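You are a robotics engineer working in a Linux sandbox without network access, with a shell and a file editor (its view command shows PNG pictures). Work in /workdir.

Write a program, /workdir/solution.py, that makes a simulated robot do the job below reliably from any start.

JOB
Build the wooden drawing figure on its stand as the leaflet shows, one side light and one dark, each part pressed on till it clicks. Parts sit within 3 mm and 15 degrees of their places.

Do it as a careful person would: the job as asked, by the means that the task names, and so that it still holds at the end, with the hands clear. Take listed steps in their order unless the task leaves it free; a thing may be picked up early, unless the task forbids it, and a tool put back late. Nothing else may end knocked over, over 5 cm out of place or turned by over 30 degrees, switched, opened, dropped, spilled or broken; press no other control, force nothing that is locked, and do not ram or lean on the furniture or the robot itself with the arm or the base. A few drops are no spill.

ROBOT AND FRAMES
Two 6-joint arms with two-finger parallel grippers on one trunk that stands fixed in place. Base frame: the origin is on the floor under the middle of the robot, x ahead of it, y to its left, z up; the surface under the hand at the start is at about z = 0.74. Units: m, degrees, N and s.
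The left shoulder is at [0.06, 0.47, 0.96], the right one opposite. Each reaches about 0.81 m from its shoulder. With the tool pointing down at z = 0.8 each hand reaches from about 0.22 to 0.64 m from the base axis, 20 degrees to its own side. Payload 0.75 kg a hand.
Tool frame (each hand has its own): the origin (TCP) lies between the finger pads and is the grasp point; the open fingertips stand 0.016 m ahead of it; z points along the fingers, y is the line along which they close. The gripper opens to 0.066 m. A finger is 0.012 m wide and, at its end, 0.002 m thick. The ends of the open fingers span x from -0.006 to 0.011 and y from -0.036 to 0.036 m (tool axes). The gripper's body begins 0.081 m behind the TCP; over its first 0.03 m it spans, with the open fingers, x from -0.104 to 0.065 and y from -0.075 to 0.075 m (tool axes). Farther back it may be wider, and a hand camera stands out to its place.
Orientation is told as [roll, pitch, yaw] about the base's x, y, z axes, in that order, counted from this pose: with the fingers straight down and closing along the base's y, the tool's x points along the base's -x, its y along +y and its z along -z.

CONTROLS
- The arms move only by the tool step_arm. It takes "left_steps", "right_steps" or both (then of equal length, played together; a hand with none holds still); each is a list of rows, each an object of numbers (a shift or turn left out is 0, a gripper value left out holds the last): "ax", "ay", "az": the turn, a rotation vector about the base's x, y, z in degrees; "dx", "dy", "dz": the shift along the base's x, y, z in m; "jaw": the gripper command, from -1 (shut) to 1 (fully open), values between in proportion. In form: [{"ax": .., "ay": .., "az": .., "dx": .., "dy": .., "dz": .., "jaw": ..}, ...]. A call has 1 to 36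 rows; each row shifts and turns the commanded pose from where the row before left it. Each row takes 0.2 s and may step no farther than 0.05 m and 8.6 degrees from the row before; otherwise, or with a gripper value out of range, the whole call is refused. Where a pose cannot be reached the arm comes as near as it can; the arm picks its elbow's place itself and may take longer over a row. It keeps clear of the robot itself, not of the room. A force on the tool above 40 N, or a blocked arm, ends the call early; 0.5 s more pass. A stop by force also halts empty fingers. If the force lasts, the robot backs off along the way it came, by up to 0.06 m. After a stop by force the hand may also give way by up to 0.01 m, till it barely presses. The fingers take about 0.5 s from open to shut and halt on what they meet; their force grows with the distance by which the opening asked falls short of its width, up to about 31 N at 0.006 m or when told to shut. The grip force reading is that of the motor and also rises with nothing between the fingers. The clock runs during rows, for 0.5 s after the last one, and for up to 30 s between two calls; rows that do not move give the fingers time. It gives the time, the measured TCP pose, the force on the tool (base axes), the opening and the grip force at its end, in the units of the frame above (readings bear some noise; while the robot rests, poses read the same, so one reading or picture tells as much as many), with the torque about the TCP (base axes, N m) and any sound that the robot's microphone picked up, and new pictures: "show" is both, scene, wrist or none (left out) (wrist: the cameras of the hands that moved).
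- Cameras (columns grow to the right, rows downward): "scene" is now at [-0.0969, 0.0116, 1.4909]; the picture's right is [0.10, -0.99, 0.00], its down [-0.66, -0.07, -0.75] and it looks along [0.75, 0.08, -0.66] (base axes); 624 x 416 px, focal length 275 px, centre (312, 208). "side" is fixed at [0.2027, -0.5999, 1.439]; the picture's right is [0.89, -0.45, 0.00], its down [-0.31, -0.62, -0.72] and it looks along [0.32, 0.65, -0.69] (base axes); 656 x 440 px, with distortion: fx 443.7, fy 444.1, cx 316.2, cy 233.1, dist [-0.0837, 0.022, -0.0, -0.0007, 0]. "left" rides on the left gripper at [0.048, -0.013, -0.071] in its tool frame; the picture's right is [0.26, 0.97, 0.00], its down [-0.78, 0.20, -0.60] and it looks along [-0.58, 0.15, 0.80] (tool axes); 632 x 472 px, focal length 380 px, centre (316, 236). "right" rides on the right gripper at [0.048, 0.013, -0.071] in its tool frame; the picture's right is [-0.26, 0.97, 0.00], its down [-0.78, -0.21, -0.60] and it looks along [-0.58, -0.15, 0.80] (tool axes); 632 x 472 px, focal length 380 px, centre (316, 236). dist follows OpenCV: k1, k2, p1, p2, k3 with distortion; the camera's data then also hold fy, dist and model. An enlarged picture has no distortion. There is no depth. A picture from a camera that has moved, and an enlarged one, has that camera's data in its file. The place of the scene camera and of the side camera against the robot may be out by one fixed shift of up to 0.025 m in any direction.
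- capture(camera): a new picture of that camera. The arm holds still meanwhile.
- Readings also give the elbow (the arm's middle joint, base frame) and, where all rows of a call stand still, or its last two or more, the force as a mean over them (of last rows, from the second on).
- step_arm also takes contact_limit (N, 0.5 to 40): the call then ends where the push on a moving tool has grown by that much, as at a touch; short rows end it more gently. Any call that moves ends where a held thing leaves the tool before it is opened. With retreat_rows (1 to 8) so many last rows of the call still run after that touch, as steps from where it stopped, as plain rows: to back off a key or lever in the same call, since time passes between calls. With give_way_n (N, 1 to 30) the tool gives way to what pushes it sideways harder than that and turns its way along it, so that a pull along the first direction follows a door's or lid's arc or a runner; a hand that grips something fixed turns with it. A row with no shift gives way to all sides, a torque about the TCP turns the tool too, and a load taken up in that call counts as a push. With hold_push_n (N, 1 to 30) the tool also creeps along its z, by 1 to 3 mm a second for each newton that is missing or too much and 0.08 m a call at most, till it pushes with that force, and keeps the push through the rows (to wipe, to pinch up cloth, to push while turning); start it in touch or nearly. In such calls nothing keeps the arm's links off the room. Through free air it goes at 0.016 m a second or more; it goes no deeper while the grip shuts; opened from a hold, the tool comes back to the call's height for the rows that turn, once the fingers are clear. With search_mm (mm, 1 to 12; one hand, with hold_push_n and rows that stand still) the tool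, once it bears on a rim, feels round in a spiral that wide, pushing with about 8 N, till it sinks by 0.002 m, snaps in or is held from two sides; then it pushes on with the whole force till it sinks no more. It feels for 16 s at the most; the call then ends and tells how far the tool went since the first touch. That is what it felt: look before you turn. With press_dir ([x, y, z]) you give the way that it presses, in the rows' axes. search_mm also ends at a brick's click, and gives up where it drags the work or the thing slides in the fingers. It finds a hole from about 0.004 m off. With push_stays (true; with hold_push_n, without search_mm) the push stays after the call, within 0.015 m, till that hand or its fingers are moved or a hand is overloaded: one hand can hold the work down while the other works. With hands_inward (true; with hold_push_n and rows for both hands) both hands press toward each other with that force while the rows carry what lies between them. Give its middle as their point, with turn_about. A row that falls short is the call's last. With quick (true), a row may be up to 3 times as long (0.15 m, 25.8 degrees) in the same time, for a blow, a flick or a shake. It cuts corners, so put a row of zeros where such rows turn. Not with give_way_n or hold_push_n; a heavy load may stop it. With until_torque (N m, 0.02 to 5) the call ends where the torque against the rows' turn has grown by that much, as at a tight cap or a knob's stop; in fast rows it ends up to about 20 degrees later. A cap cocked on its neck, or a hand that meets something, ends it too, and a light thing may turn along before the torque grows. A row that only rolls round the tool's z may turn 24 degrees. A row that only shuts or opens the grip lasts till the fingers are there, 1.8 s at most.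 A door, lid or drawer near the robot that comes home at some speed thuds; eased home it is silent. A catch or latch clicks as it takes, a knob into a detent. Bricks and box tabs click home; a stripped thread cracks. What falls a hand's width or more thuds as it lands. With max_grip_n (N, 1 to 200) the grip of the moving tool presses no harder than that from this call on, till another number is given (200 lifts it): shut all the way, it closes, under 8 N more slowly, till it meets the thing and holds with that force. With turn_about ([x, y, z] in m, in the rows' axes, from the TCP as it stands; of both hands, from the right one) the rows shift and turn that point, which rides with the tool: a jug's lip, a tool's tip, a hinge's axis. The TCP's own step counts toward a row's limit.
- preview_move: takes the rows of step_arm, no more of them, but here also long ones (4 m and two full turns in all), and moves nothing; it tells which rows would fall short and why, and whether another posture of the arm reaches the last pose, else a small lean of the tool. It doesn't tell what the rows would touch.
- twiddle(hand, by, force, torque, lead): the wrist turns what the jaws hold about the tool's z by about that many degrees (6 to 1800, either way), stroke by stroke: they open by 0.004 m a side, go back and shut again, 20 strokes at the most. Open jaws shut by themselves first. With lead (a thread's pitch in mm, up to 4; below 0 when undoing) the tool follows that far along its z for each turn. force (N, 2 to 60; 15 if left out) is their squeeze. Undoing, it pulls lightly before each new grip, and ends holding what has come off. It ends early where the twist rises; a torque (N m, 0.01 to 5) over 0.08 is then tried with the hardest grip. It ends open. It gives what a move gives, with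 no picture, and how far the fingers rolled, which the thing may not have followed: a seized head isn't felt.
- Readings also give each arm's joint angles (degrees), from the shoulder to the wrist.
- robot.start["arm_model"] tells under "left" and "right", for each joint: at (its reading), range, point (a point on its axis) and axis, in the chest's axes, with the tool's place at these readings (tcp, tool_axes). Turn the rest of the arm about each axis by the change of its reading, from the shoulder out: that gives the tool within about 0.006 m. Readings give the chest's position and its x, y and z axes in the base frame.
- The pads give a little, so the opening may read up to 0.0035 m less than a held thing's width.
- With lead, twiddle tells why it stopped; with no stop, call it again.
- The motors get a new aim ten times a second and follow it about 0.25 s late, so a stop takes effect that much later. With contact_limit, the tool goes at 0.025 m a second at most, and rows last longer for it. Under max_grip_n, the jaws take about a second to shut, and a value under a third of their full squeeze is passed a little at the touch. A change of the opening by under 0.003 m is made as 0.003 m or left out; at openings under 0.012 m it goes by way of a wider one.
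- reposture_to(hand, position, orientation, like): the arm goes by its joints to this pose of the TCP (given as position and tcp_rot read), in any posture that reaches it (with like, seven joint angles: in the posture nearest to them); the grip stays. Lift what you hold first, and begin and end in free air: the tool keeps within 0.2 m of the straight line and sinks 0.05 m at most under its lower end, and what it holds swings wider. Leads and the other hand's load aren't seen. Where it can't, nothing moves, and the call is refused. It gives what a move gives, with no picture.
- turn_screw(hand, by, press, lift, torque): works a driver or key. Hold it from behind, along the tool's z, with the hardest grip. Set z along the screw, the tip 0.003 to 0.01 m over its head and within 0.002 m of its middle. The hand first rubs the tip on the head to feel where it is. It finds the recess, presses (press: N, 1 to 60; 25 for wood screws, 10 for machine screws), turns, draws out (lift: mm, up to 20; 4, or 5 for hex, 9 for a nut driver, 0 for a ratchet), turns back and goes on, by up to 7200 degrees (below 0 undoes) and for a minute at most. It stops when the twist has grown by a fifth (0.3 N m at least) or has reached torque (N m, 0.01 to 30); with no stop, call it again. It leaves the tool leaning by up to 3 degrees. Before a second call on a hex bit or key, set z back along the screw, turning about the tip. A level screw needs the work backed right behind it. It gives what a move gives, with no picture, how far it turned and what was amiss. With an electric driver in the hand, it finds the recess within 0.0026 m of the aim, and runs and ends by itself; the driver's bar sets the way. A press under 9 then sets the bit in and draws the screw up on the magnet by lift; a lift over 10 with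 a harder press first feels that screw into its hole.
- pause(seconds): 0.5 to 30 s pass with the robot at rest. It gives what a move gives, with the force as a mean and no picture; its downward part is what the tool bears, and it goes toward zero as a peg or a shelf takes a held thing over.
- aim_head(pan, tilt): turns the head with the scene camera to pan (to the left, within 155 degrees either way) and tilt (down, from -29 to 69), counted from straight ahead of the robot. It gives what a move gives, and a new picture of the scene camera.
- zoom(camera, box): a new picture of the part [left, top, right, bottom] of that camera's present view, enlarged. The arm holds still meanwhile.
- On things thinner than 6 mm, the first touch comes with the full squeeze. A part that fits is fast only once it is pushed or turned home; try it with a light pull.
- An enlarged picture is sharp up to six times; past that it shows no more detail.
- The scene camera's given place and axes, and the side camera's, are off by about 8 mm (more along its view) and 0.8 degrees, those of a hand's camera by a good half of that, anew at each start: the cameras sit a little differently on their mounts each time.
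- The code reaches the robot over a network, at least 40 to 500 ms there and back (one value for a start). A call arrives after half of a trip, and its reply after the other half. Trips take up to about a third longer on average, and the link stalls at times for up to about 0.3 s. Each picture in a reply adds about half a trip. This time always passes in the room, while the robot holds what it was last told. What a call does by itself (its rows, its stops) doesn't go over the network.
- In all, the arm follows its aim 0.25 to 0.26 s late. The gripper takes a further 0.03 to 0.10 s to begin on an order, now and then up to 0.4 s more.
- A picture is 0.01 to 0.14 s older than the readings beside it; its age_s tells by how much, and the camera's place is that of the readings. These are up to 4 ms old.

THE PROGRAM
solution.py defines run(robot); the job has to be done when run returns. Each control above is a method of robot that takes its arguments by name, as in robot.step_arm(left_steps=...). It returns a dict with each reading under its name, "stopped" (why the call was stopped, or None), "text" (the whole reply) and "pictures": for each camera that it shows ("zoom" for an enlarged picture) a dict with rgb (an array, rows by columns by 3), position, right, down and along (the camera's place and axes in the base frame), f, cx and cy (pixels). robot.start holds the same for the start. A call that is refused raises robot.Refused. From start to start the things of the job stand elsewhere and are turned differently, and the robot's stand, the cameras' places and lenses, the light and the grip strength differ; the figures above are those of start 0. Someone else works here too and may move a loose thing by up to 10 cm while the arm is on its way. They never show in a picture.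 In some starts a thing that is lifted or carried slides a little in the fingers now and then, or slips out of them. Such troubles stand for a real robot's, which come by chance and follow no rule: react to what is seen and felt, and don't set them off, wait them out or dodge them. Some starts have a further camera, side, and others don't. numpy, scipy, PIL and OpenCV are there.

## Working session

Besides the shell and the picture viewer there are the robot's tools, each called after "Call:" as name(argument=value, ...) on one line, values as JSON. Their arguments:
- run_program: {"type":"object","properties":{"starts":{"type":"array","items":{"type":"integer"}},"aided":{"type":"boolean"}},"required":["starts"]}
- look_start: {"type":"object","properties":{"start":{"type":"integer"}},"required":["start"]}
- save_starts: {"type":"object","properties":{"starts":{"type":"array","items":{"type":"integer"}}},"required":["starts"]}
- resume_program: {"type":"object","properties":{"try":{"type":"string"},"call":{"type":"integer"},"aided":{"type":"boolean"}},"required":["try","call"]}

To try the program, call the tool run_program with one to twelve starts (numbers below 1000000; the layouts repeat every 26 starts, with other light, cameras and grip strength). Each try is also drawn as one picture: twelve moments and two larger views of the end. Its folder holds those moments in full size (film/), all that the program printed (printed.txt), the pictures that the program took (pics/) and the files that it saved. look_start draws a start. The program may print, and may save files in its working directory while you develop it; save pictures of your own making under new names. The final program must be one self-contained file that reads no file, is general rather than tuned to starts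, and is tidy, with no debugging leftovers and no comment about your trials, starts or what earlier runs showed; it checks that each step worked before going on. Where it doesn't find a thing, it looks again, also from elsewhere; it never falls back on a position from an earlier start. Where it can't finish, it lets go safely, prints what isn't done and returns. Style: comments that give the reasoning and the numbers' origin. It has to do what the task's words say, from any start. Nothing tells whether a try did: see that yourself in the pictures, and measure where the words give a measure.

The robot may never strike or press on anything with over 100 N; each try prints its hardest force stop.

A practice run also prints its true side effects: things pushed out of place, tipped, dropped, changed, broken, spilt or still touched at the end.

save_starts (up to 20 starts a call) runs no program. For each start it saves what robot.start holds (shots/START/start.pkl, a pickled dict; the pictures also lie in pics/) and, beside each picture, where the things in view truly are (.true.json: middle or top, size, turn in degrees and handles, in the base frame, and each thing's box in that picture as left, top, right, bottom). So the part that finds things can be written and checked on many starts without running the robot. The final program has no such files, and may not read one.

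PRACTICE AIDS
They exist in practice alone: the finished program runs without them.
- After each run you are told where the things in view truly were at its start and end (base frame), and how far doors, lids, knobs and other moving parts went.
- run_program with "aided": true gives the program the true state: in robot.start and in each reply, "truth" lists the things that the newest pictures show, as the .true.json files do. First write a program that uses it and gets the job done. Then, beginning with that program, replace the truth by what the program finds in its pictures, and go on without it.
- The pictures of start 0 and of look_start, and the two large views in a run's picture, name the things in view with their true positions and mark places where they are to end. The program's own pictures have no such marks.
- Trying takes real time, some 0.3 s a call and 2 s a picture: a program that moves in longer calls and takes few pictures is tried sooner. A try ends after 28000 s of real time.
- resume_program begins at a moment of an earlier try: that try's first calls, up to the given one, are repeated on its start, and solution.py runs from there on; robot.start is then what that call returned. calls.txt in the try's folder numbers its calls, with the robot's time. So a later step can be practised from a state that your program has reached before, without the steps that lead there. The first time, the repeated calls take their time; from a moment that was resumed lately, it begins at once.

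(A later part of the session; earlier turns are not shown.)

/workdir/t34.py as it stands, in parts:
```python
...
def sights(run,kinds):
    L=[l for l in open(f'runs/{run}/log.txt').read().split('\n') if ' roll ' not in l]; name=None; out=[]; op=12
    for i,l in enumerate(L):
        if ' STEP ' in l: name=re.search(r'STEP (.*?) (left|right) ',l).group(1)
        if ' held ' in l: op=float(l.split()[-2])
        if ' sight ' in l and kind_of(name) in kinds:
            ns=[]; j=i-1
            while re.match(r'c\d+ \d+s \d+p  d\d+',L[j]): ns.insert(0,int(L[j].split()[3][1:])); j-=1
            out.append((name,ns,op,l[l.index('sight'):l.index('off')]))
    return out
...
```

View /workdir/v/a.png

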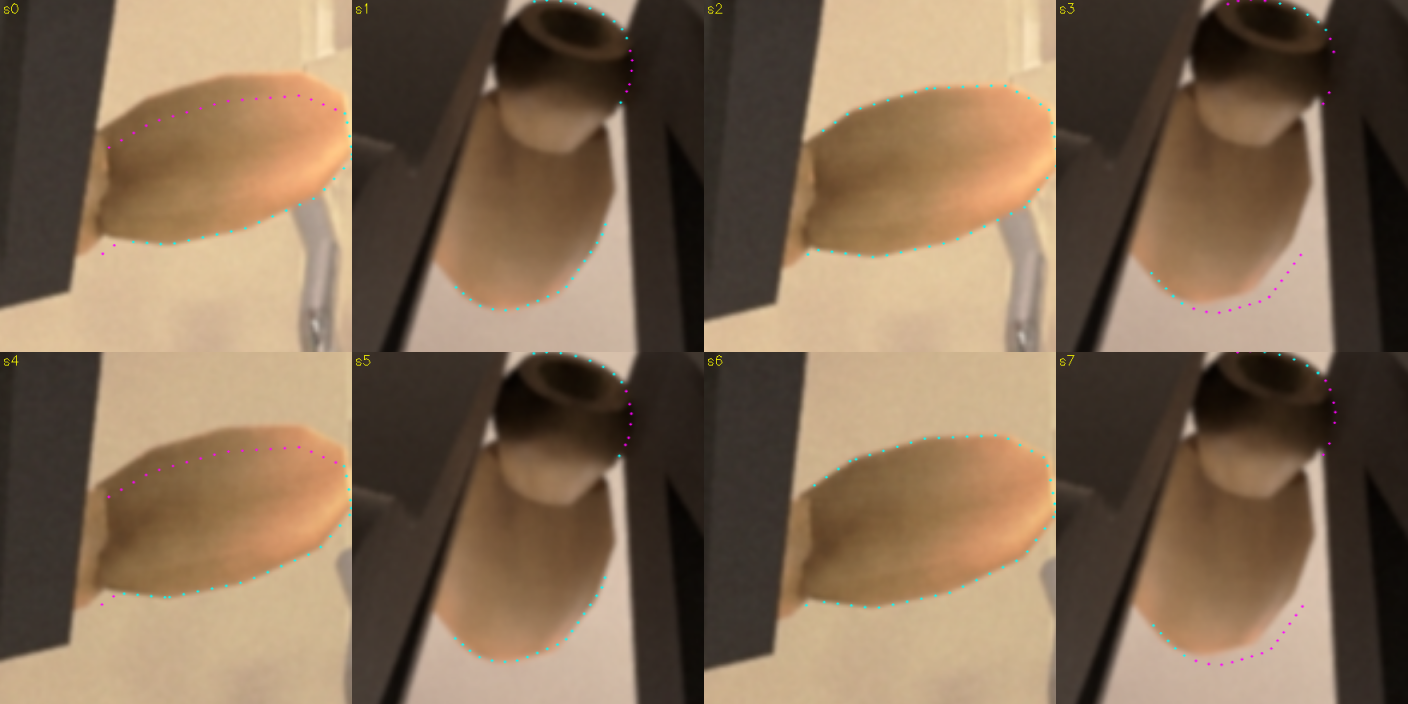

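```bash
cd /workdir && export OMP_NUM_THREADS=1 && cat src/d_arm.py && sed -i "s|if ' held ' in l:|if 'p held ' in l:|" t34.py
```

```text
# ---------------------------------------------------------------------------
# The arms
# ---------------------------------------------------------------------------

# Link lengths, from robot.start["arm_model"]: elbow offset, upper arm, forearm, wrist to TCP.
ELBOW, UPPER, FORE, HAND = 0.0595, 0.3, 0.3, 0.1998
# The joints' limits, and the ranges used in plans. In these the wrist always bends the same way and
# the elbow never straightens, so that no path crosses a singular posture.
LIMITS = np.radians([[-175, 175], [-104, 70], [2, 178], [-175, 175], [-105, 126], [-175, 175]])
RANGES = np.radians([[-168, 168], [-95, 69], [27, 173], [-168, 168], [19, 120], [-168, 168]])
# The joints' stiffness (N m a radian), from how far they yield to a known load.
STIFFNESS = np.array([230, 185, 230, 60, 75, 40])
# The widest opening, and the one under which the fingers are empty (the 5 mm rod reads as little as 2 mm).
STROKE, EMPTY = 0.066, 1 * MM


class Setback(Exception):
    """A step didn't work; the message says what was seen or felt."""


class Link:
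    """Calls the robot's controls, and counts how many more joints are heard to snap home than to pop loose."""

    def __init__(self, robot):
        self.robot, self.start, self.snaps = robot, robot.start, 0

    def __call__(self, control, **arguments):
        try:
            reply = getattr(self.robot, control)(**arguments)
        except self.robot.Refused as refusal:
            raise Setback(f"{control} was refused ({refusal})") from refusal
        heard = str(reply.get("heard"))
        self.snaps += heard.count("snap") - heard.count("pop")
        return reply


def axis_turns(axis, angles):
    """Rotation matrices about the y (1) or z (2) axis."""
    i, j = (axis + 1) % 3, (axis + 2) % 3
    out = np.zeros(np.shape(angles) + (3, 3))
    out[..., axis, axis] = 1
    out[..., i, i] = out[..., j, j] = np.cos(angles)
    out[..., j, i] = np.sin(angles)
    out[..., i, j] = -np.sin(angles)
    return out


class Arm:
    """One arm. Its commanded pose is tracked as joint angles (aim), beside the read ones (q)."""

    def __init__(self, link, name):
        self.link, self.name = link, name
        self.side = 1 if name == "left" else -1
        self.shoulder = np.add(link.start["chest position"], link.start["arm_model"][name]["point"][1])
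        self.note(link.start)
        # Where the last move was to take the joints, and what has been learnt of their sag.
        self.aim, self.goal, self.trim = self.q, self.q, np.zeros(6)
        # The camera's pose on the tool as it is given, and as it is measured.
        self.lens = View(link.start["pictures"][name])
        self.mount = self.camera = inv(self.T) @ self.lens.T
        # What the pictures add to the read pose: a shift (base axes) and a turn (tool axes).
        self.off, self.askew = np.zeros(3), np.eye(4)
        self.sightings = []
        # Whether a stop has left the command unknown; and the poses beyond which the robot wouldn't go.
        self.adrift, self.barred = False, []
        # The thing held, its pose in the tool's frame, its weight, and the tool's pose where it was taken.
        self.load, self.grip, self.weight, self.source = None, None, 0.0, None

    def note(self, reply):
        """Takes over this arm's readings."""
        key = self.name + "_"
        rot = Rotation.from_euler("xyz", reply[key + "tcp_rot"], degrees=True).as_matrix() * [-1, 1, -1]
        self.note_pose(pose(rot, reply[key + "position"]))
        self.opening = reply[key + "finger_gap"]
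        self.force = np.array(reply.get(key + "mean force", reply[key + "force"]))
        return reply

    def note_pose(self, T):
        self.T, self.q = T, self.joints(T, anyhow=True)

    def where(self):
        """Where the tool is believed to be."""
        return shift(*self.off) @ self.T @ self.askew

    def reading(self, T):
        """What the tool's pose reads when it is at T."""
        return shift(*-self.off) @ T @ inv(self.askew)

    def seen_at(self, T):
        self.off = T[:3, 3] - self.T[:3, 3]
        self.askew = turn(rotvec(inv(self.T) @ T))
        self.sightings.append(np.r_[self.q, self.off, rotvec(self.askew)])

    def recall(self, q):
        """Expects the tool to be off as it was seen to be in like postures."""
        if self.sightings:
            seen = np.array(self.sightings)
            weights = (np.linalg.norm((seen[:, :6] - q) * (1, 1, 1, 1, 1, 0.3), axis=1) + 0.2) ** -6
            mean = np.average(seen[:, 6:], axis=0, weights=weights)
            self.off, self.askew = mean[:3], turn(mean[3:])

    def links(self, q):
        """The elbows, wrists and tool poses at these joint angles."""
        q = np.moveaxis(np.asarray(q), -1, 0)
        rot = axis_turns(2, -self.side * q[0]) @ axis_turns(1, q[1])
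        elbow = self.shoulder + rot @ [ELBOW, 0, UPPER]
        rot = rot @ axis_turns(1, q[2])
        wrist = elbow + rot[..., 2] * FORE
        rot = rot @ axis_turns(2, -self.side * q[3]) @ axis_turns(1, q[4]) @ axis_turns(2, -self.side * q[5])
        T = np.zeros(q.shape[1:] + (4, 4))
        T[..., :3, :3], T[..., :3, 3], T[..., 3, 3] = rot, wrist + rot[..., 2] * HAND, 1
        return elbow, wrist, T

    def tool(self, q):
        return self.links(q)[2]

    def cloud(self):
        """Points on hand, load and forearm."""
        pieces = [*HAND_BODY, *fingers(round(self.opening, 2))]
        corners = [piece.points for piece in pieces] + ([apply(self.grip, self.load.points[::20])] if self.load else [])
        local = np.vstack([(points[:, None] * share + points * (1 - share)).reshape(-1, 3) for points in corners for share in (0.25, 0.5)])
        elbow, wrist, _ = self.links(self.q)
        around = np.vstack([np.eye(3), -np.eye(3)]) * 0.04
        local = local[np.unique(np.round(local / 0.012), axis=0, return_index=True)[1]]
        return np.vstack([apply(self.where(), local), (np.linspace(elbow, wrist, 12)[:, None] + around).reshape(-1, 3)])

    def joints(self, T, anyhow=False):
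        """The joint angles for tool poses; NaN where they are out of range."""
        x, y, z = np.moveaxis(T[..., :3, 3] - HAND * T[..., :3, 2] - self.shoulder, -1, 0)
        upper, kink = np.hypot(ELBOW, UPPER), np.arctan2(ELBOW, UPPER)
        bend = np.arccos(np.clip((x * x + y * y + z * z - upper ** 2 - FORE ** 2) / (2 * upper * FORE), -1, 1))
        heading = np.arctan2(y, x)
        lift = np.arctan2(np.hypot(x, y), z) - np.arctan2(FORE * np.sin(bend), upper + FORE * np.cos(bend)) - kink
        rest = axis_turns(1, -lift - bend - kink) @ axis_turns(2, -heading) @ T[..., :3, :3]
        q = np.stack([-self.side * heading, lift, bend + kink,
                      -self.side * np.arctan2(rest[..., 1, 2], rest[..., 0, 2]),
                      np.arccos(np.clip(rest[..., 2, 2], -1, 1)),
                      -self.side * np.arctan2(rest[..., 2, 1], -rest[..., 2, 0])], -1)
        inside = ((q >= RANGES[:, 0]) & (q <= RANGES[:, 1])).all(-1, keepdims=True)
        return q if anyhow else np.where(inside, q, np.nan)

    def slopes(self, q, at=(0, 0, 0)):
        """How a point on the tool shifts for each radian of each joint (a column each)."""
        return ((self.tool(q + np.eye(6) * 1e-5) - self.tool(q))[:, :3] @ np.r_[at, 1]).T / 1e-5

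    def lag(self, q, way):
        """How far the command has to lead each joint that comes to rest at q, going this way (-1, 0, 1).

        Gravity sags shoulder and elbow, and friction grows with the same load (both measured by
        stepping the joints to and fro).
        """
        elbow, wrist, T = self.links(q)
        out = unit((wrist - self.shoulder) * [1, 1, 0])
        reach = (0.7 * wrist + 0.3 * T[:3, 3] - self.shoulder) @ out
        fore = (0.7 * wrist + 0.3 * T[:3, 3] - elbow) @ out
        levers = self.slopes(q)[2]
        sag = np.array([0, -2.35 * reach, -1.9 * fore, 2.8 * levers[3], 2.3 * levers[4], 0])
        play = np.array([0.3, 0.1 + 1.35 * reach, 0.2 + 1.1 * fore, 0.16, 0.14, 0.28])
        return (sag + way * play) * DEG + self.trim + levers * self.weight / STIFFNESS

    def thrust(self, q, at):
        """How much further the command has to lead to push down with a newton, without twist, at a point (tool frame)."""
        return -self.slopes(q, at)[2] / STIFFNESS

    def rows(self, path, pace):
        """Rows that take the command along straight lines in joint space."""
        out = []
        for q0, q1 in zip([self.aim] + path, path):
            probe = self.tool(np.linspace(q0, q1, 9))
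            far, turned = 8 * np.max([gap(A, B) for A, B in zip(probe, probe[1:])], axis=0)
            count = int(max(far / 0.04, max(turned, np.abs(q1 - q0).max()) / (7 * DEG)) / pace) + 1
            poses = self.tool(np.linspace(q0, q1, count + 1))
            for A, B in zip(poses, poses[1:]):
                step = np.r_[B[:3, 3] - A[:3, 3], rotvec(B @ inv(A)) / DEG]
                out.append(dict(zip(("dx", "dy", "dz", "ax", "ay", "az"), step.tolist())))
        return out

    def step(self, rows, **options):
        reply = self.note(self.link("step_arm", **{self.name + "_steps": rows}, **options))
        # A row that falls short ends the call, too. Either leaves the command where the arm got to.
        if reply["stopped"] or "out of reach" in reply["text"]:
            self.aim, self.adrift = self.q, True
            self.barred += [self.T] * ("would meet" in reply["text"])
            raise Setback(f"the {self.name} arm was stopped ({reply['stopped'] or 'out of reach'})")

    def drive(self, path, pace=1.0):
        """Takes the command through these joint angles."""
        path = list(np.clip(path, LIMITS[:, 0] + 0.3 * DEG, LIMITS[:, 1] - 0.3 * DEG))
        rows = self.rows(path, pace)
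        for first in range(0, len(rows), 36):
            self.step(rows[first:first + 36])
        self.aim = path[-1]

    def anchor(self, q):
        """Sets the command to q outright. Needed after calls that move it by themselves; in free air only."""
        T = self.tool(q)
        rot = Rotation.from_matrix(T[:3, :3] * [-1, 1, -1]).as_euler("xyz", degrees=True)
        self.note(self.link("reposture_to", hand=self.name, position=T[:3, 3].tolist(), orientation=rot.tolist(),
                            like=np.insert(q / DEG, 2, 0).tolist()))
        self.aim, self.adrift = q, False

    def slide(self, goals, pace, turning=1):
        """Goes through joint angles that lie close together.

        A joint that turns back first has to take up its friction. That is done on the spot, or else
        the joints would set off one after the other and swing the tool some millimetres aside. A joint
        that is to stay is aimed at the middle of its friction, where it sticks.
        """
        path, q = [], self.q
        for self.goal in goals:
            way = np.sign(self.goal - q) * (np.abs(self.goal - q) > 0.02 * DEG) * turning
            lead = self.lag(self.goal, way)
            path += [q + lead, self.goal + lead]
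            q = self.goal
        self.drive(path, pace)
        # Each call scatters by 0.1 to 0.3 degrees a joint, so little of one miss is taken for a steady one.
        # A miss of over 4 mm comes from a touch.
        if gap(self.T, self.tool(q))[0] < 4 * MM:
            self.trim = np.clip(self.trim + 0.15 * np.abs(way) * np.clip(q - self.q, -0.4 * DEG, 0.4 * DEG), -0.5 * DEG, 0.5 * DEG)

    def reach(self, *poses, pace=0.4):
        """Takes the tool through poses that lie close together. It ends within a millimetre or two."""
        self.slide([self.joints(self.reading(T), anyhow=True) for T in poses], pace)

    def nudge(self, at, goal, above, slop):
        """Moves a point on the tool so that the shoulder's lift alone will take it down to a goal, from this far above.

        Only joints that are off by more than the slop (mm: across, along that way) turn; the fewer
        do, the less the tool scatters. Tells whether none had to.
        """
        slopes = self.slopes(self.q, at)[:, :3]
        miss = goal - apply(self.where(), at)
        change = np.linalg.solve(slopes, miss)
        change *= np.abs(change) * np.linalg.norm(np.cross(slopes.T, unit(slopes[:, 1])), axis=1) > slop[0] * MM
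        rise = (miss - slopes @ change)[2] + above
        if not change.any() and abs(rise) < slop[1] * MM:
            return True
        change[1] = rise / slopes[2, 1]
        self.slide([np.r_[self.q[:3] + change, self.goal[3:]]], 0.25, (1, 1, 1, 0, 0, 0))
        return False

    def settle(self, at, goal, above, slop):
        return any(self.nudge(at, goal, above, slop) for _ in range(7))

    def jaws(self, opening):
        self.step([{"jaw": float(np.clip(2 * opening / STROKE - 1, -1, 1))}])

    def shut(self, force=200):
        """Closes the fingers with this force. Under 8 N they go slowly, so that a part settles between them."""
        self.step([{"jaw": -1}, {}] + [{}] * (force < 8), max_grip_n=force)
```

```bash
cd /workdir && wc -l src/*.py && cat src/i_work.py
```

```text
   107 src/a_geo.py
   160 src/b_shapes.py
   309 src/c_vision.py
   250 src/d_arm.py
   405 src/e_survey.py
   499 src/f_plan.py
   336 src/g_cell.py
   115 src/h_job.py
   497 src/i_work.py
    56 src/z_debug.py
  2734 total
# ---------------------------------------------------------------------------
# Handling the parts
# ---------------------------------------------------------------------------

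class Worker(Foreman):
    """Takes parts, puts them down and presses them on."""

    def inspect(self, arm, thing, reach):
        """Looks at a thing from a hand, and seeks it nearby if it doesn't lie as was thought. Tells whether it does."""
        view, hand, _ = self.look(arm, reach)
        if thing.score < 0.6:
            self.take_stock(TopView([view], [hand]))
        if self.things.get(thing.name) is thing and thing.score < 0.45:
            self.forget(thing.name)
        return self.things.get(thing.name) is thing

    def take(self, name, step):
        """Takes a part as planned. Gives False, with the hand empty, if it doesn't lie as was thought."""
        arm, thing = step.arm, self.things[name]
        thing.T, opening = step.start, opening_for(step.width, twist_on(thing, *step.twist))

        def goal():
            return self.obstacles(thing).backed_off(twisted(thing.T @ step.grip, twist_on(thing, *step.twist)), opening)[0]

        def close_in():
            for up, back in ((0, 0.03), (6 * MM, 6 * MM)):
                arm.reach(hover(goal(), up, back))
                self.look(arm, 0)
                if thing.score < 0.35:
                    return False
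            for _ in range(3):
                arm.reach(hover(goal(), -0.5 * MM), pace=0.25)
                miss = (arm.where() - goal())[:3, 3]
                if np.linalg.norm(miss) < 2.5 * MM and miss[2] < 0.8 * MM:
                    break
            log("miss", miss / MM, rotvec(inv(goal()) @ arm.where()) / DEG, "tips", self.obstacles().tips(arm.where(), arm.opening) / MM, "lean", lean(thing) / DEG)
            # Farther off than the arm scatters, a finger has landed on something. Heights are least sure.
            return np.linalg.norm(miss[:2]) < 3.5 * MM and abs(miss[2]) < 6.5 * MM

        def squeeze(force, under, over):
            """Tells whether the fingers halt within these bounds of the part's width. A rough grip may turn the part."""
            arm.shut(force)
            log("closed", force, arm.opening / MM, step.width / MM)
            # The chest's flanks slip by 2 mm before they hold.
            least = 0 if step.rough else step.width - under - 2 * MM * (not step.firm and name == "chest")
            if max(least, EMPTY) < arm.opening < step.width + over:
                return True
            arm.jaws(max(opening, min(arm.opening + 9 * MM, STROKE)))
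            return False

        planned = goal()
        self.spent[name].append((arm.name, planned))
        self.park(self.other(arm))
        arm.jaws(opening)
        self.go(arm, lookout(planned))
        if not self.inspect(arm, thing, 0.025) or np.any(np.greater(gap(planned, goal()), (0.012, 12 * DEG))):
            return False
        # Squeezed hard, a part that isn't held squarely shoots off; so the grip is tried gently first,
        # and doubtful grips are only as firm as the part's weight asks for. The pads give by up to 3.5 mm.
        heavy = name in ("hips", "chest")
        force = 200 if step.firm else (14 if heavy else 8) if step.rough else 16 if step.final else 12
        if not (close_in() and squeeze(5, 2.6 * MM, np.inf) and squeeze(force, 4 * MM, 4.5 * MM)):
            arm.reach(hover(arm.where(), 3 * MM, 0.02), lookout(planned))
            self.inspect(arm, thing, 0.01)
            return False
        # The pads centre the part and square it by about half; along their faces it stays as it lay.
        slip = inv(arm.where() @ PINCH) @ thing.T @ step.grip @ PINCH
        arm.grip = PINCH @ shift(*slip[:3, 3] * (1, 0, 1)) @ turn(rotvec(slip) * (0.5, 1, 0.5)) @ inv(step.grip @ PINCH)
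        arm.load, arm.source = self.things.pop(name), arm.where()
        # The stand weighs 0.6 kg; the parts are too light to matter.
        arm.weight = 5.9 if name == "stand" else 0.0
        arm.reach(hover(arm.source, 0.02), hover(arm.source, 0.05))
        self.look_in_hand(arm)
        return True

    def look_in_hand(self, arm, known=False):
        """Finds how the load sits between the fingers. Gives the hand's view, the hand and the load.

        One view tells some turns poorly, so a pose that is known is kept while it fits.
        """
        view, hand = self.hand_view(arm)
        if arm.opening < EMPTY:
            raise Setback(f"the {arm.load.name} has left the fingers")
        pads, tried = hand.T @ PINCH, []
        swung = [] if known else itertools.product([1], (32, -32, 50, -50), [0])
        for doubt, pitch, slide in [(0.1, 0, 0)] * known + [*itertools.product([1], (0, 15, -15), (0, 7, -7)), *swung]:
            part = Thing(arm.load.name, pads @ shift(slide * MM) @ ry(pitch * DEG) @ inv(pads) @ hand.T @ arm.grip)
            slack = Slack([part], pads, doubt * np.array([3, 1.5, 3]), doubt * np.array([5, 10, 4]))
            fit([view], [part], [slack], (5, 4, 3, 2, 1, 1) if doubt == 1 else (1.5, 1), [hand, *self.figure])
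            tried.append(part)
            if part.score > (0.55 if doubt == 1 else 0.42):
                break
        part = max(tried, key=lambda part: part.score + 0.15 * (part is tried[0]))
        change = inv(pads) @ part.T @ inv(hand.T @ arm.grip) @ pads
        if part.score > 0.42:
            arm.grip = inv(hand.T) @ part.T
        part.T = hand.T @ arm.grip
        log("held", view, [part], [hand], change[:3, 3] / MM, rotvec(change) / DEG, arm.opening / MM, len(tried))
        return view, hand, part

    def let_go(self, arm, T):
        """Opens the hand a little, leaving its load at T."""
        thing, arm.load, arm.weight = arm.load, None, 0.0
        thing.T, self.things[thing.name] = T, thing
        # The arm stops pushing as the fingers open, but its command stays; that is taken back in one row.
        arm.jaws(min(arm.opening + 9 * MM, STROKE))
        arm.drive([arm.q + arm.lag(arm.q, 0)], 1.2)
        return thing

    def withdraw(self, arm):
        arm.reach(arm.where() @ shift(0, 0, -0.025), lookout(arm.where()))

    def put(self, arm, place, planned):
        """Puts a hand's load down at a place. If it has turned in the fingers, the planned tool pose is kept to as needed."""
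        obstacles, middle = self.obstacles(arm), apply(place, arm.load.middle)
        for share in (1, 0.7, 0.4, 0):
            T = blend(planned, place @ inv(arm.grip), share)
            T = shift(*middle - apply(T @ arm.grip, arm.load.middle)) @ T
            points = apply(T @ arm.grip, arm.load.points)
            T = hover(T, -min((points[:, 2] - self.board.floor(points)).min(), obstacles.tips(T, arm.opening)))
            if np.isfinite(strain(arm, np.array([T, lookout(T)])).sum() + obstacles.reaching(arm, T, arm.opening + 9 * MM)):
                break
        self.travel(arm, hover(T, 0.04))
        self.look(arm, 0.02)
        arm.reach(hover(T, 0.012))
        self.look(arm, 0)
        # If the arm has stayed well short already, the load has met something.
        if (arm.where() - T)[2, 3] < 0.012 + 9 * MM:
            arm.nudge(ORIGIN, T[:3, 3], -1.5 * MM, (1.5, 0))
        log("put down", share, (arm.where() - T)[:3, 3] / MM, arm.force)
        if arm.weight:
            arm.weight = 0.0
            arm.nudge(ORIGIN, T[:3, 3], -1.5 * MM, (9, 0))
        thing = self.let_go(arm, arm.where() @ arm.grip)
        thing.T = turn(lean(thing), thing.centre) @ thing.T
        self.board.bear(thing, thing.centre + UP)
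        self.withdraw(arm)
        self.inspect(arm, thing, 0.01)

    def seat(self, name):
        """A part's place on the pins that bear it, turned as the stand is."""
        places = [(self.things[below].T @ inv(seat_of(below)) @ seat_of(name))[:3, 3] for below in bearers_of(name)]
        return pose(self.site[:3, :3], np.mean(places, axis=0))

    def post_watcher(self, arm, point):
        """Brings a hand to where it sees a joint from the front and its own side, nearly level. Tells whether it can."""
        options = list(itertools.product((0.24, 0.30), (25, 40, 55), (12, 22, 34)))
        ways = [far * np.array([-np.sin(a * DEG) * np.cos(e * DEG), arm.side * np.cos(a * DEG) * np.cos(e * DEG), np.sin(e * DEG)])
                for far, a, e in options]
        costs = [((a - 35) / 20) ** 2 + ((e - 12) / 15) ** 2 + 5 * far for far, a, e in options]
        T = self.obstacles(arm).vantage(arm, point, ways, costs)
        if T is None:
            return False
        return bool(self.look_from(arm, T, 0.04)[2])

    def hand_zoom(self, arm, point, width):
        """An enlarged picture of what lies around a point in a hand's view, and that hand."""
        view = arm.lens
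        view.T = arm.where() @ arm.camera
        pixel, depth = view.project(point)
        size = view.size * min(width * view.f / depth / view.size[0], 1)
        corner = np.clip(pixel - size / 2, 0, view.size - size)
        return self.hand_view(arm, self.link("zoom", camera=arm.name, box=np.r_[corner, corner + size].tolist())["pictures"]["zoom"])

    def sight(self, arm, watcher, reach=0.0):
        """Measures the held part against its seat, from all sides that can see the joint.

        Gives the part's pose in the seat's frame. With a reach, the hand may be off by that much.
        """
        own, hand, part = self.look_in_hand(arm, known=True)
        before = {thing: thing.T for thing in self.figure}
        body = Thing("body", hand.T, HAND_BODY)
        rig, seat = [own, hand, body, part], self.seat(part.name)[:3, 3]
        point = (seat + part.centre) / 2 if reach else seat + 0.012 * UP
        eyes = [(self.scene_zoom(point),)] + ([self.hand_zoom(watcher, point, 0.16 + 4 * reach)] if watcher else [])
        views, screens = [eye[0] for eye in eyes], [hand, body, *eyes[-1][1:]]
        slacks = [Slack(eye, shift(*point), *sigmas) for eye, sigmas in zip(eyes, ((2, 0.3), (4, 1.5)))]
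        if reach:
            for view, slack in zip(views, slacks):
                fit_or_search([view], self.figure, [slack, self.figure_slack(0.5, 1)], (3, 2, 1.5), [*screens, part], self.figure, 0.012)
        bearers = [self.things[below] for below in bearers_of(part.name)]
        slacks = [Slack(rig, shift(*part.T[:3, 3]), 5, 2.5), Slack([part], hand.T @ PINCH, (1.5, 0.7, 1.5), (2, 4, 2)),
                  self.figure_slack(2, 1.5), *slacks]
        if bearers[0].name != "stand":
            slacks.append(Slack(bearers, bearers[0].T, 0.3, (0.1, 0.1, 0.1 if kind_of(bearers[0].name) in ROUND else 1)))
        fit_or_search([*views, own], [*self.figure, part], slacks, (4, 3, 2, 1.5, 1, 0.7) if reach else (2.5, 1.5, 1, 0.7),
                      screens, [*bearers, part], max(reach, 0.006))
        for view in views + [own]:
            log("", view, self.figure + [part], screens)
        if min(part.score, mean_score(self.figure)) < (0.38 if reach else 0.45):
            for thing, T in before.items():
                thing.T = T
            if reach:
                raise Setback(f"the {part.name} and its seat don't show where they should")
            return self.sight(arm, watcher, 0.012)
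        if kind_of(part.name) == "hand":
            tell_roll([*views, own], part, [*screens, *self.figure])
        arm.seen_at(hand.T)
        arm.grip = inv(hand.T) @ part.T
        if watcher:
            watcher.seen_at(views[1].T @ inv(watcher.camera))
        miss = inv(self.seat(part.name)) @ part.T
        miss = miss @ max(symmetries(part.name), key=lambda way: np.trace(miss @ way))
        log("sight", miss[:3, 3] / MM, rotvec(miss) / DEG, "off", arm.off / MM, rotvec(arm.askew) / DEG, "site", self.site[:3, 3] / MM, rotvec(self.site) / DEG)
        return miss

    def seated(self, arm, height=0.0):
        """The tool's pose that holds its load squarely, that high over its seat, with the least turn."""
        name = arm.load.name
        poses = self.seat(name) @ shift(0, 0, height) @ symmetries(name) @ inv(arm.grip)
        return max(poses, key=lambda T: np.trace(T[:3, :3] @ arm.where()[:3, :3].T))

    def line_up(self, arm, watcher, top):
        """Brings a load to 5 mm over the pin's top, so that the shoulder alone can lower it on.

        Every correction scatters anew, so each round asks for less. The pin's rounded end makes up for the rest.
        """
        name = arm.load.name
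        # A degree of yaw moves the hips' holes by 0.3 mm and the shoulders' pins by 0.65.
        limits = np.array([2, 2, 1.2 if name in ("hips", "chest") else 90 if kind_of(name) in ROUND else 4]) * DEG
        for lenience in (1, 1.25, 1.6, 2, 2.5):
            askew = (np.abs(rotvec(self.sight(arm, watcher))) > lenience * limits).any()
            at, mouth = arm.grip[:3, 3], self.seat(name)[:3, 3] + (top - 0.5 * MM) * UP
            before = apply(arm.where(), at)
            if askew:
                arm.reach(self.seated(arm, top + 7 * MM), pace=0.25)
            elif arm.nudge(at, mouth, 5 * MM, (0.65, 3)):
                return
            settled = arm.settle(at, mouth, 5 * MM, (0.45, 2.5))
            moved = np.linalg.norm((apply(arm.where(), at) - before)[:2])
            log("settled", settled, askew, moved / MM)
            # Over a small correction the readings can be trusted without another look.
            if settled and not askew and moved < 1.2 * MM * lenience:
                return

    def insert(self, arm, watcher):
        """Lowers a load onto its pin."""
        name, owed = arm.load.name, self.unlatched()
        # The rod meets the hips 2 mm before the pins do.
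        top = (PIN + 2 * (name == "hips")) * MM
        for _ in range(4):
            arm.reach(self.seated(arm, top + 0.01), pace=0.25)
            arm.settle(arm.grip[:3, 3], self.seat(name)[:3, 3] + top * UP, 6 * MM, (1, 3))
            self.line_up(arm, watcher, top)
            seat = self.seat(name)[:3, 3]
            arm.nudge(arm.grip[:3, 3], seat + (top - 0.5 * MM) * UP, -3 * MM, (9, 0))
            log("dip", (inv(self.seat(name)) @ arm.where() @ arm.grip)[:3, 3] / MM, arm.force)
            arm.nudge(arm.grip[:3, 3], seat, 0, (0.8, 0))
            log("down", (inv(self.seat(name)) @ arm.where() @ arm.grip)[:3, 3] / MM, arm.force)
            # On the pin's rounded end the part may stick by friction; a light push frees it.
            if self.off_seat(arm)[2] > 3.5 * MM:
                self.push(arm, [3])
            if self.unlatched() < owed:
                return
            miss = self.sight(arm, watcher)
            # Part way down it may jam if it is tilted. On the hole's rim it stays higher, and aside.
            if 3.5 * MM < miss[2, 3] < 6.2 * MM and angle(miss[:3, 2], UP) > 2 * DEG:
                arm.reach(self.seated(arm), pace=0.25)
            square = kind_of(name) in ROUND or abs(rotvec(miss)[2]) < (3.5 if name == "chest" else 9) * DEG
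            if square and -3 * MM < miss[2, 3] < 7 * MM and np.linalg.norm(miss[:2, 3]) < (3 if miss[2, 3] < 6.2 * MM else 1) * MM:
                return
            arm.reach(hover(arm.where(), 0.016 - miss[2, 3]), pace=0.25)
        raise Setback(f"the {name} doesn't find its pin")

    def mount(self, arm, grip):
        """Brings a hand's load onto its pin and presses it home. Grip is the hold that was planned."""
        name = arm.load.name
        # Close looks shift the parts a little to suit the cameras. Truly each sits right on its pin.
        for part in self.figure[1:]:
            part.T = shift(*(self.seat(part.name) - part.T)[:2, 3]) @ part.T
        self.follow_figure()
        T = self.seat(name) @ symmetries(name) @ inv(arm.grip)
        index = best_seat(arm, T, seat_costs(arm, name, T, 0), arm.opening, self.obstacles(), 7 * MM)[1]
        if index is None:
            raise Setback(f"the {name} sits too far askew in the fingers")
        self.travel(arm, entry(T[index]))
        self.look(arm, 0.03)
        watcher = self.other(arm)
        if not self.post_watcher(watcher, self.seat(name)[:3, 3] + 0.015 * UP):
            watcher = None
        self.sight(arm, watcher, 0.024)
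        arm.reach(self.seated(arm, 0.028))
        self.link.snaps = min(self.link.snaps, len(self.built) - 1)
        owed = self.unlatched()
        for again in range(4):
            try:
                if again:
                    self.take_anew(arm, watcher, grip)
                else:
                    self.insert(arm, watcher)
                    arm.shut()
                height = self.press(arm, watcher)
                self.release(arm)
                arm.reach(arm.where() @ shift(0, 0, -0.025))
            except Setback as setback:
                self.back_off(arm)
                if name not in self.built:
                    raise
                print(f"Setback at the {name}: {setback}.")
                log("SETBACK", setback)
                self.look(arm, 0.015)
                continue
            if self.unlatched() <= 0 or height < 0.6 * MM and self.unlatched() <= owed or again > 1:
                break
            # A snap may come unheard between two calls. Till it is home, a part stands a millimetre high.
            if height < 0.6 * MM and again:
                self.unheard.append(name)
                self.link.snaps += 1
                break
        arm.reach(lookout(arm.where(), 0.05))
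        log("BUILT", name, self.unlatched(), rotvec(inv(self.site) @ self.things[name].T) / DEG)

    def take_anew(self, arm, watcher, grip):
        """Takes hold of the figure's last part where it sits. A fresh grip leaves it straight on its pin."""
        part = self.figure[-1]
        T = max(part.T @ symmetries(part.name) @ grip, key=lambda T: np.trace(T @ inv(arm.where())))
        arm.reach(hover(T, 1.5 * MM, 0.02))
        arm.reach(hover(T, 1.5 * MM), pace=0.25)
        arm.shut(5)
        arm.shut()
        arm.load = self.things.pop(self.built.pop())
        arm.grip = max(inv(arm.where()) @ hover(part.T, 1 * MM) @ symmetries(part.name), key=lambda T: np.trace(T @ grip))
        self.sight(arm, watcher, 0.008)

    def on_pin(self, arm):
        """Whether a hand's load is so far down its pin that it may have snapped home."""
        if not self.built or arm.load.name != self.to_do[0]:
            return False
        miss = self.off_seat(arm)
        return self.unlatched() < 0 or -3 * MM < miss[2] < 4.5 * MM and np.linalg.norm(miss[:2]) < 6 * MM

    def off_seat(self, arm):
        return (arm.where() @ arm.grip - self.seat(arm.load.name))[:3, 3]

    def release(self, arm):
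        """Lets go of a part on its pin. It sets itself straight there, but keeps its yaw."""
        name = arm.load.name
        yaw = rotvec(max(inv(self.seat(name)) @ arm.where() @ arm.grip @ symmetries(name), key=np.trace))[2]
        T = self.seat(name) @ rz(0 if kind_of(name) in ROUND else yaw)
        self.built.append(name)
        self.let_go(arm, T)
        # Across the hips' width the fingers have 2 mm of room, and would drag the figure along. Higher up they have more.
        if name == "hips" and arm.opening > STROKE - 3 * MM:
            arm.reach(hover(arm.where(), 0.02), pace=0.25)

    def unlatched(self):
        """How many of the figure's joints aren't home, going by the sounds."""
        return len(self.built) - 1 - self.link.snaps

    def push(self, arm, forces):
        """Pushes a load straight down with one force after the other, till no joint is left to snap."""
        down, at = np.array([0, 1, 0, 0, 0, 0]), arm.grip[:3, 3]
        q = arm.q.copy()
        q[1] -= self.off_seat(arm)[2] / arm.slopes(q, at)[2, 1]
        for force in forces:
            # Beside its pin or still on top of it, a part would only be pushed out of the fingers.
            if self.unlatched() < 0 or not -3 * MM < self.off_seat(arm)[2] < (5.5 * MM if force > 6 else np.inf):
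                break
            arm.drive([q + arm.lag(q, down) + force * arm.thrust(q, at)])
            log("push", force, (inv(self.seat(arm.load.name)) @ arm.where() @ arm.grip)[:3, 3] / MM, arm.force, arm.opening / MM)

    def press(self, arm, watcher):
        """Pushes a load down till it snaps; that takes 5 to 8 N. Ends with a light push, and gives the height that is left."""
        self.push(arm, (3, 6, 9, 12, 15))
        arm.drive([arm.q + arm.lag(arm.q, 0) + 3 * arm.thrust(arm.q, arm.grip[:3, 3])])
        log("eased", (inv(self.seat(arm.load.name)) @ arm.where() @ arm.grip)[:3, 3] / MM, arm.force)
        height = self.sight(arm, watcher)[2, 3] if self.unlatched() >= 0 else 0
        if not self.on_pin(arm):
            raise Setback(f"the {arm.load.name} doesn't go down its pin")
        return height

    def advance(self):
        """Does the next carry."""
        if self.built == ["stand"] and np.any(np.greater(gap(self.site, self.chosen_site), (0.03, 20 * DEG))):
            self.built.clear()
        self.lost &= set(self.missing)
        if self.lost != set(self.missing):
            self.survey()
        name = self.to_do[0]
        if name == "chest" and name in self.things and self.things[name].contrast < 0.8:
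            self.look_down(self.things[name].centre)
        if name not in self.things:
            self.seek([name])
        if name not in self.things and self.built:
            self.seek_on_base(name)
        if name not in self.things:
            self.decoys.clear()
            raise Setback(f"the {name} is not to be seen")
        if name == "stand":
            self.chosen_site = self.choose_site()
            if self.chosen_site is self.things[name].T:
                self.built.append(name)
                return
        # The stand's rod is in the way of far parts, and the figure is from the shins on.
        other, step = self.hemmed_in() if name in ("stand", "light foot", "light shin") else (None, None)
        if other is None:
            other, step = self.next_step(name)
        log("STEP", other, step.arm.name, step.cost, step.final, step.rough, step.twist, step.firm, (step.goal @ step.grip)[:3, 2] * 10, (step.goal @ step.grip)[:3, 0] * 10)
        if not self.take(other, step):
            # After three vain tries it may not be what it was taken for.
            if len(self.spent[other]) % 3 == 0 and other in self.things:
                self.forget(other)
        elif step.final and other != "stand":
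            self.mount(step.arm, step.grip)
        else:
            self.put(step.arm, step.goal, step.goal @ step.grip)
            self.spent[other].clear()
            self.moved[other] += 1
            if other == "stand":
                self.survey()

    def put_aside(self, arm):
        """Puts a load down on a free spot, the way up that it was taken."""
        obstacles, taken, lay = self.obstacles(arm), arm.source, arm.source @ arm.grip
        spots = [(self.site[:3, 3], 0)] if arm.weight else obstacles.free_spots(arm.load, [self.site[:3, 3]])
        middle = apply(lay, arm.load.middle)
        options = [(shift(*(spot - middle) * (1, 1, 0)) @ turn((0, 0, yaw * DEG), middle), cost)
                   for spot, cost in spots for yaw in range(-90, 91, 15)] + [(np.eye(4), 20)]
        changes, costs = map(np.array, zip(*options))
        T = changes @ taken
        index = cheapest(costs + strain(arm, T) + strain(arm, lookout(T)),
                         lambda index: obstacles.reaching(arm, hover(T[index], 0.005), arm.opening + 9 * MM))[1]
        change = changes[index or -1]
        self.put(arm, change @ lay, change @ taken)

    def back_off(self, arm):
        """Gets a hand into free air after a setback."""
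        arm.step([{}])
        if arm.load and arm.opening < EMPTY:
            arm.load, arm.weight = None, 0.0
        near = self.obstacles().finger_room(arm.where(), arm.opening) < 0.04 or arm.where()[2, 3] < FLOOR + 0.05
        if arm.load and self.on_pin(arm):
            # Pulling at a part that has snapped home would lift the whole figure.
            self.release(arm)
        elif near and arm.load:
            arm.reach(hover(arm.where(), 0.014), pace=0.25)
        elif near:
            arm.jaws(min(arm.opening + 9 * MM, STROKE))
        if near:
            arm.reach(hover(arm.where(), 0.002, 0.02), hover(arm.where(), 0.015, 0.05))
        if arm.adrift:
            arm.anchor(arm.q + arm.lag(arm.q, 0))

    def rest(self):
        """Gets both hands empty and home."""
        for arm in self.arms:
            self.back_off(arm)
        for arm in self.arms:
            if arm.load:
                self.put_aside(arm)
        for arm in self.arms:
            self.park(arm)

    def build(self):
        """Works through the leaflet, and gives up on a part only after many tries."""
        tries, upset = collections.Counter(), False
        while self.to_do and tries[self.to_do[0]] < 45:
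            name = self.to_do[0]
            tries[name] += 1
            try:
                if upset:
                    self.rest()
                    self.survey()
                    upset = False
                else:
                    self.advance()
                if not self.to_do:
                    self.rest()
                    self.check_figure()
            except Setback as setback:
                print(f"Setback at the {name}: {setback}.")
                log("SETBACK", setback)
                tries[name] += 2
                upset = True


def run(robot):
    worker = Worker(robot)
    try:
        worker.begin()
        worker.build()
    except Setback as setback:
        print(f"Can't begin: {setback}.")
    for _ in range(3):
        try:
            worker.rest()
            break
        except Setback as setback:
            print(f"Setback while clearing the hands: {setback}.")
    if worker.to_do:
        print("Not done:", ", ".join(worker.to_do))
    elif worker.unlatched() > 0:
        print(f"All parts are on their pins, but {worker.unlatched()} of them weren't heard to click.")
    elif worker.unheard:
        print("The figure is built. Pressed home and seen to be so, though no click was heard:", ", ".join(worker.unheard))
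    else:
        print("The figure is built; every part was heard to click.")
```

```bash
cd /workdir && cat src/h_job.py
```

```text
# ---------------------------------------------------------------------------
# What to carry where
# ---------------------------------------------------------------------------

# The stand's turn: toes toward the robot, the light side at the left arm.
FACING = rz(-np.pi / 2)


class Foreman(Cell):
    """Chooses the next carry."""

    chosen_site = None

    @property
    def site(self):
        """The stand's pose under the figure."""
        return self.things["stand"].T if self.built else self.chosen_site

    def choose_site(self):
        """Where the stand is to be: on a flat floor, between the arms, with few parts to clear away."""
        stand = self.things["stand"]
        spots = np.array([(x, y, 0) for x in np.arange(0.36, 0.53, 0.01) for y in np.arange(-0.1, 0.11, 0.01)] + [stand.T[:3, 3]])
        spots[:, 2] = self.board.floor(spots)
        pins = KDTree(apply(self.board.T, [(u * MM, v * MM, 0) for u, v in BOARD_PINS])).query(spots)[0]
        inside = self.board.inside(spots)
        costs = ((spots[:, 0] - 0.43) / 0.04) ** 2 + (spots[:, 1] / 0.04) ** 2
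        for thing in self.loose:
            costs += CARRY * self.blocks(thing, spots)
        fair = np.where((pins > 0.065) & ((inside > 0.05) | (inside < -0.068)), costs, np.inf)[:-1]
        askew = gap(stand.T, FACING)[1]
        if askew < 15 * DEG and stand.T[2, 2] > np.cos(3 * DEG) and not -0.056 < inside[-1] < 0.04 and costs[-1] < fair.min() + CARRY:
            return stand.T
        return shift(*spots[fair.argmin()]) @ FACING

    def distance(self, thing, spots):
        return KDTree(apply(thing.T, skin(thing.name, 8 * MM))[:, :2]).query(spots[..., :2])[0]

    def blocks(self, thing, spots):
        """Whether a part lies where the stand's base would be, with 8 mm to spare."""
        return (self.distance(thing, spots) < 0.063) & (thing.name != "stand")

    def planner(self, name, ahead=False, rough=False):
        """The planner for a part. Ahead: with the figure as it will be at that part's turn."""
        thing, coming = self.things[name], self.to_do[:self.to_do.index(name)]
        now = later = self.obstacles(thing)
        if coming:
            things = [other for other in now.things if other.name not in coming]
            later = Obstacles(self.board, things + [Thing(n, self.site @ seat_of(n)) for n in coming], self.clutter)
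        return Planner(self.arms, thing, (self.site @ seat_of(name))[None], later if ahead else now, self.spent, later, rough)

    def detour(self, name, keep_off=(), rough=False):
        """The best step that puts a thing down somewhere better. The oftener it was moved, the wider the search."""
        plan, kind = self.planner(name, rough=rough), kind_of(name)
        yaws = [rz(yaw * DEG) for yaw in range(0, 360, 30)]
        if name == "stand":
            # Each carry is to leave less of a turn for the next.
            options = [(self.site @ yaw, gap(yaw, np.eye(4))[1] / (20 * DEG)) for yaw in yaws]
        else:
            spots = plan.obstacles.free_spots(plan.thing, [self.site[:3, 3], *keep_off], 3 + 2 * min(self.moved[name], 2))
            # Slim parts would topple if they were stood up. A part that leans may be set down leaning, and left to tip back.
            ways = [(way, 0) for way in RESTS[name][:-1]] + [(RESTS[name][-1], 2 * (kind == "chest"))] * (kind in ("foot", "hips", "chest"))
            if np.linalg.norm(lean(plan.thing)) > 12 * DEG:
                ways.append((grounded(name, pose(plan.starts[0, :3, :3])), 5))
            options = [(shift(*spot) @ yaw @ way, cost + more) for spot, cost in spots for way, more in ways for yaw in yaws]
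        step = plan.by_way_of(*map(np.array, zip(*options)), 2 + self.moved[name]) if options else None
        if (step is None or step.cost > 22) and not rough and name != "stand":
            return self.detour(name, keep_off, rough=True)
        return step

    def next_step(self, name):
        """The next carry toward getting a thing to its place: which thing, and how."""
        if name == "stand":
            for thing in self.loose:
                if self.blocks(thing, self.site[:3, 3]) and (step := self.detour(thing.name)):
                    return thing.name, step
        step = self.planner(name).direct()
        if step and step.cost < CARRY + 2:
            return name, step
        options = [(step.cost, name, step)] if step else []
        if step := self.detour(name):
            options.append((step.cost + CARRY * max(1, self.moved[name]), name, step))
        if min([option[0] for option in options], default=np.inf) > 25:
            options += self.clearings(name)
        if not options:
            self.forget(name)
            raise Setback(f"no hand can take the {name}")
        return min(options, key=lambda option: option[0])[1:]

    def clearings(self, name):
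        """Carries that take another part out of this one's way, with the cost of the whole."""
        thing, options = self.things[name], []
        goal = apply(self.site @ seat_of(name), thing.middle)
        near = {other.name: min(np.linalg.norm(other.centre - at) for at in (thing.centre, goal))
                for other in self.loose if other is not thing}
        for other in sorted((other for other in near if near[other] < 0.16), key=near.get)[:5]:
            kept = self.things.pop(other)
            step = self.planner(name).direct()
            rest = step.cost if step else CARRY + step.cost if (step := self.detour(name)) else np.inf
            self.things[other] = kept
            if rest < 25 and (step := self.detour(other, [thing.centre])):
                options.append((rest + CARRY * (1 + self.moved[other]) + min(step.cost, 10), other, step))
                break
        return options

    def hemmed_in(self):
        """A loose part that the growing figure would put out of the hands' reach, and a carry that takes it away."""
        for thing in self.loose:
            behind = thing.centre[0] > self.site[0, 3] + 0.1 and abs(thing.centre[1]) < 0.2
            if (behind or self.distance(thing, self.site[:3, 3]) < 0.17) and thing.name not in (*+self.moved, *self.in_reach, "stand"):
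                step = self.planner(thing.name, ahead=True).direct()
                if step and step.cost < 2 * CARRY:
                    self.in_reach.add(thing.name)
                elif step := self.detour(thing.name):
                    return thing.name, step
        return None, None
```

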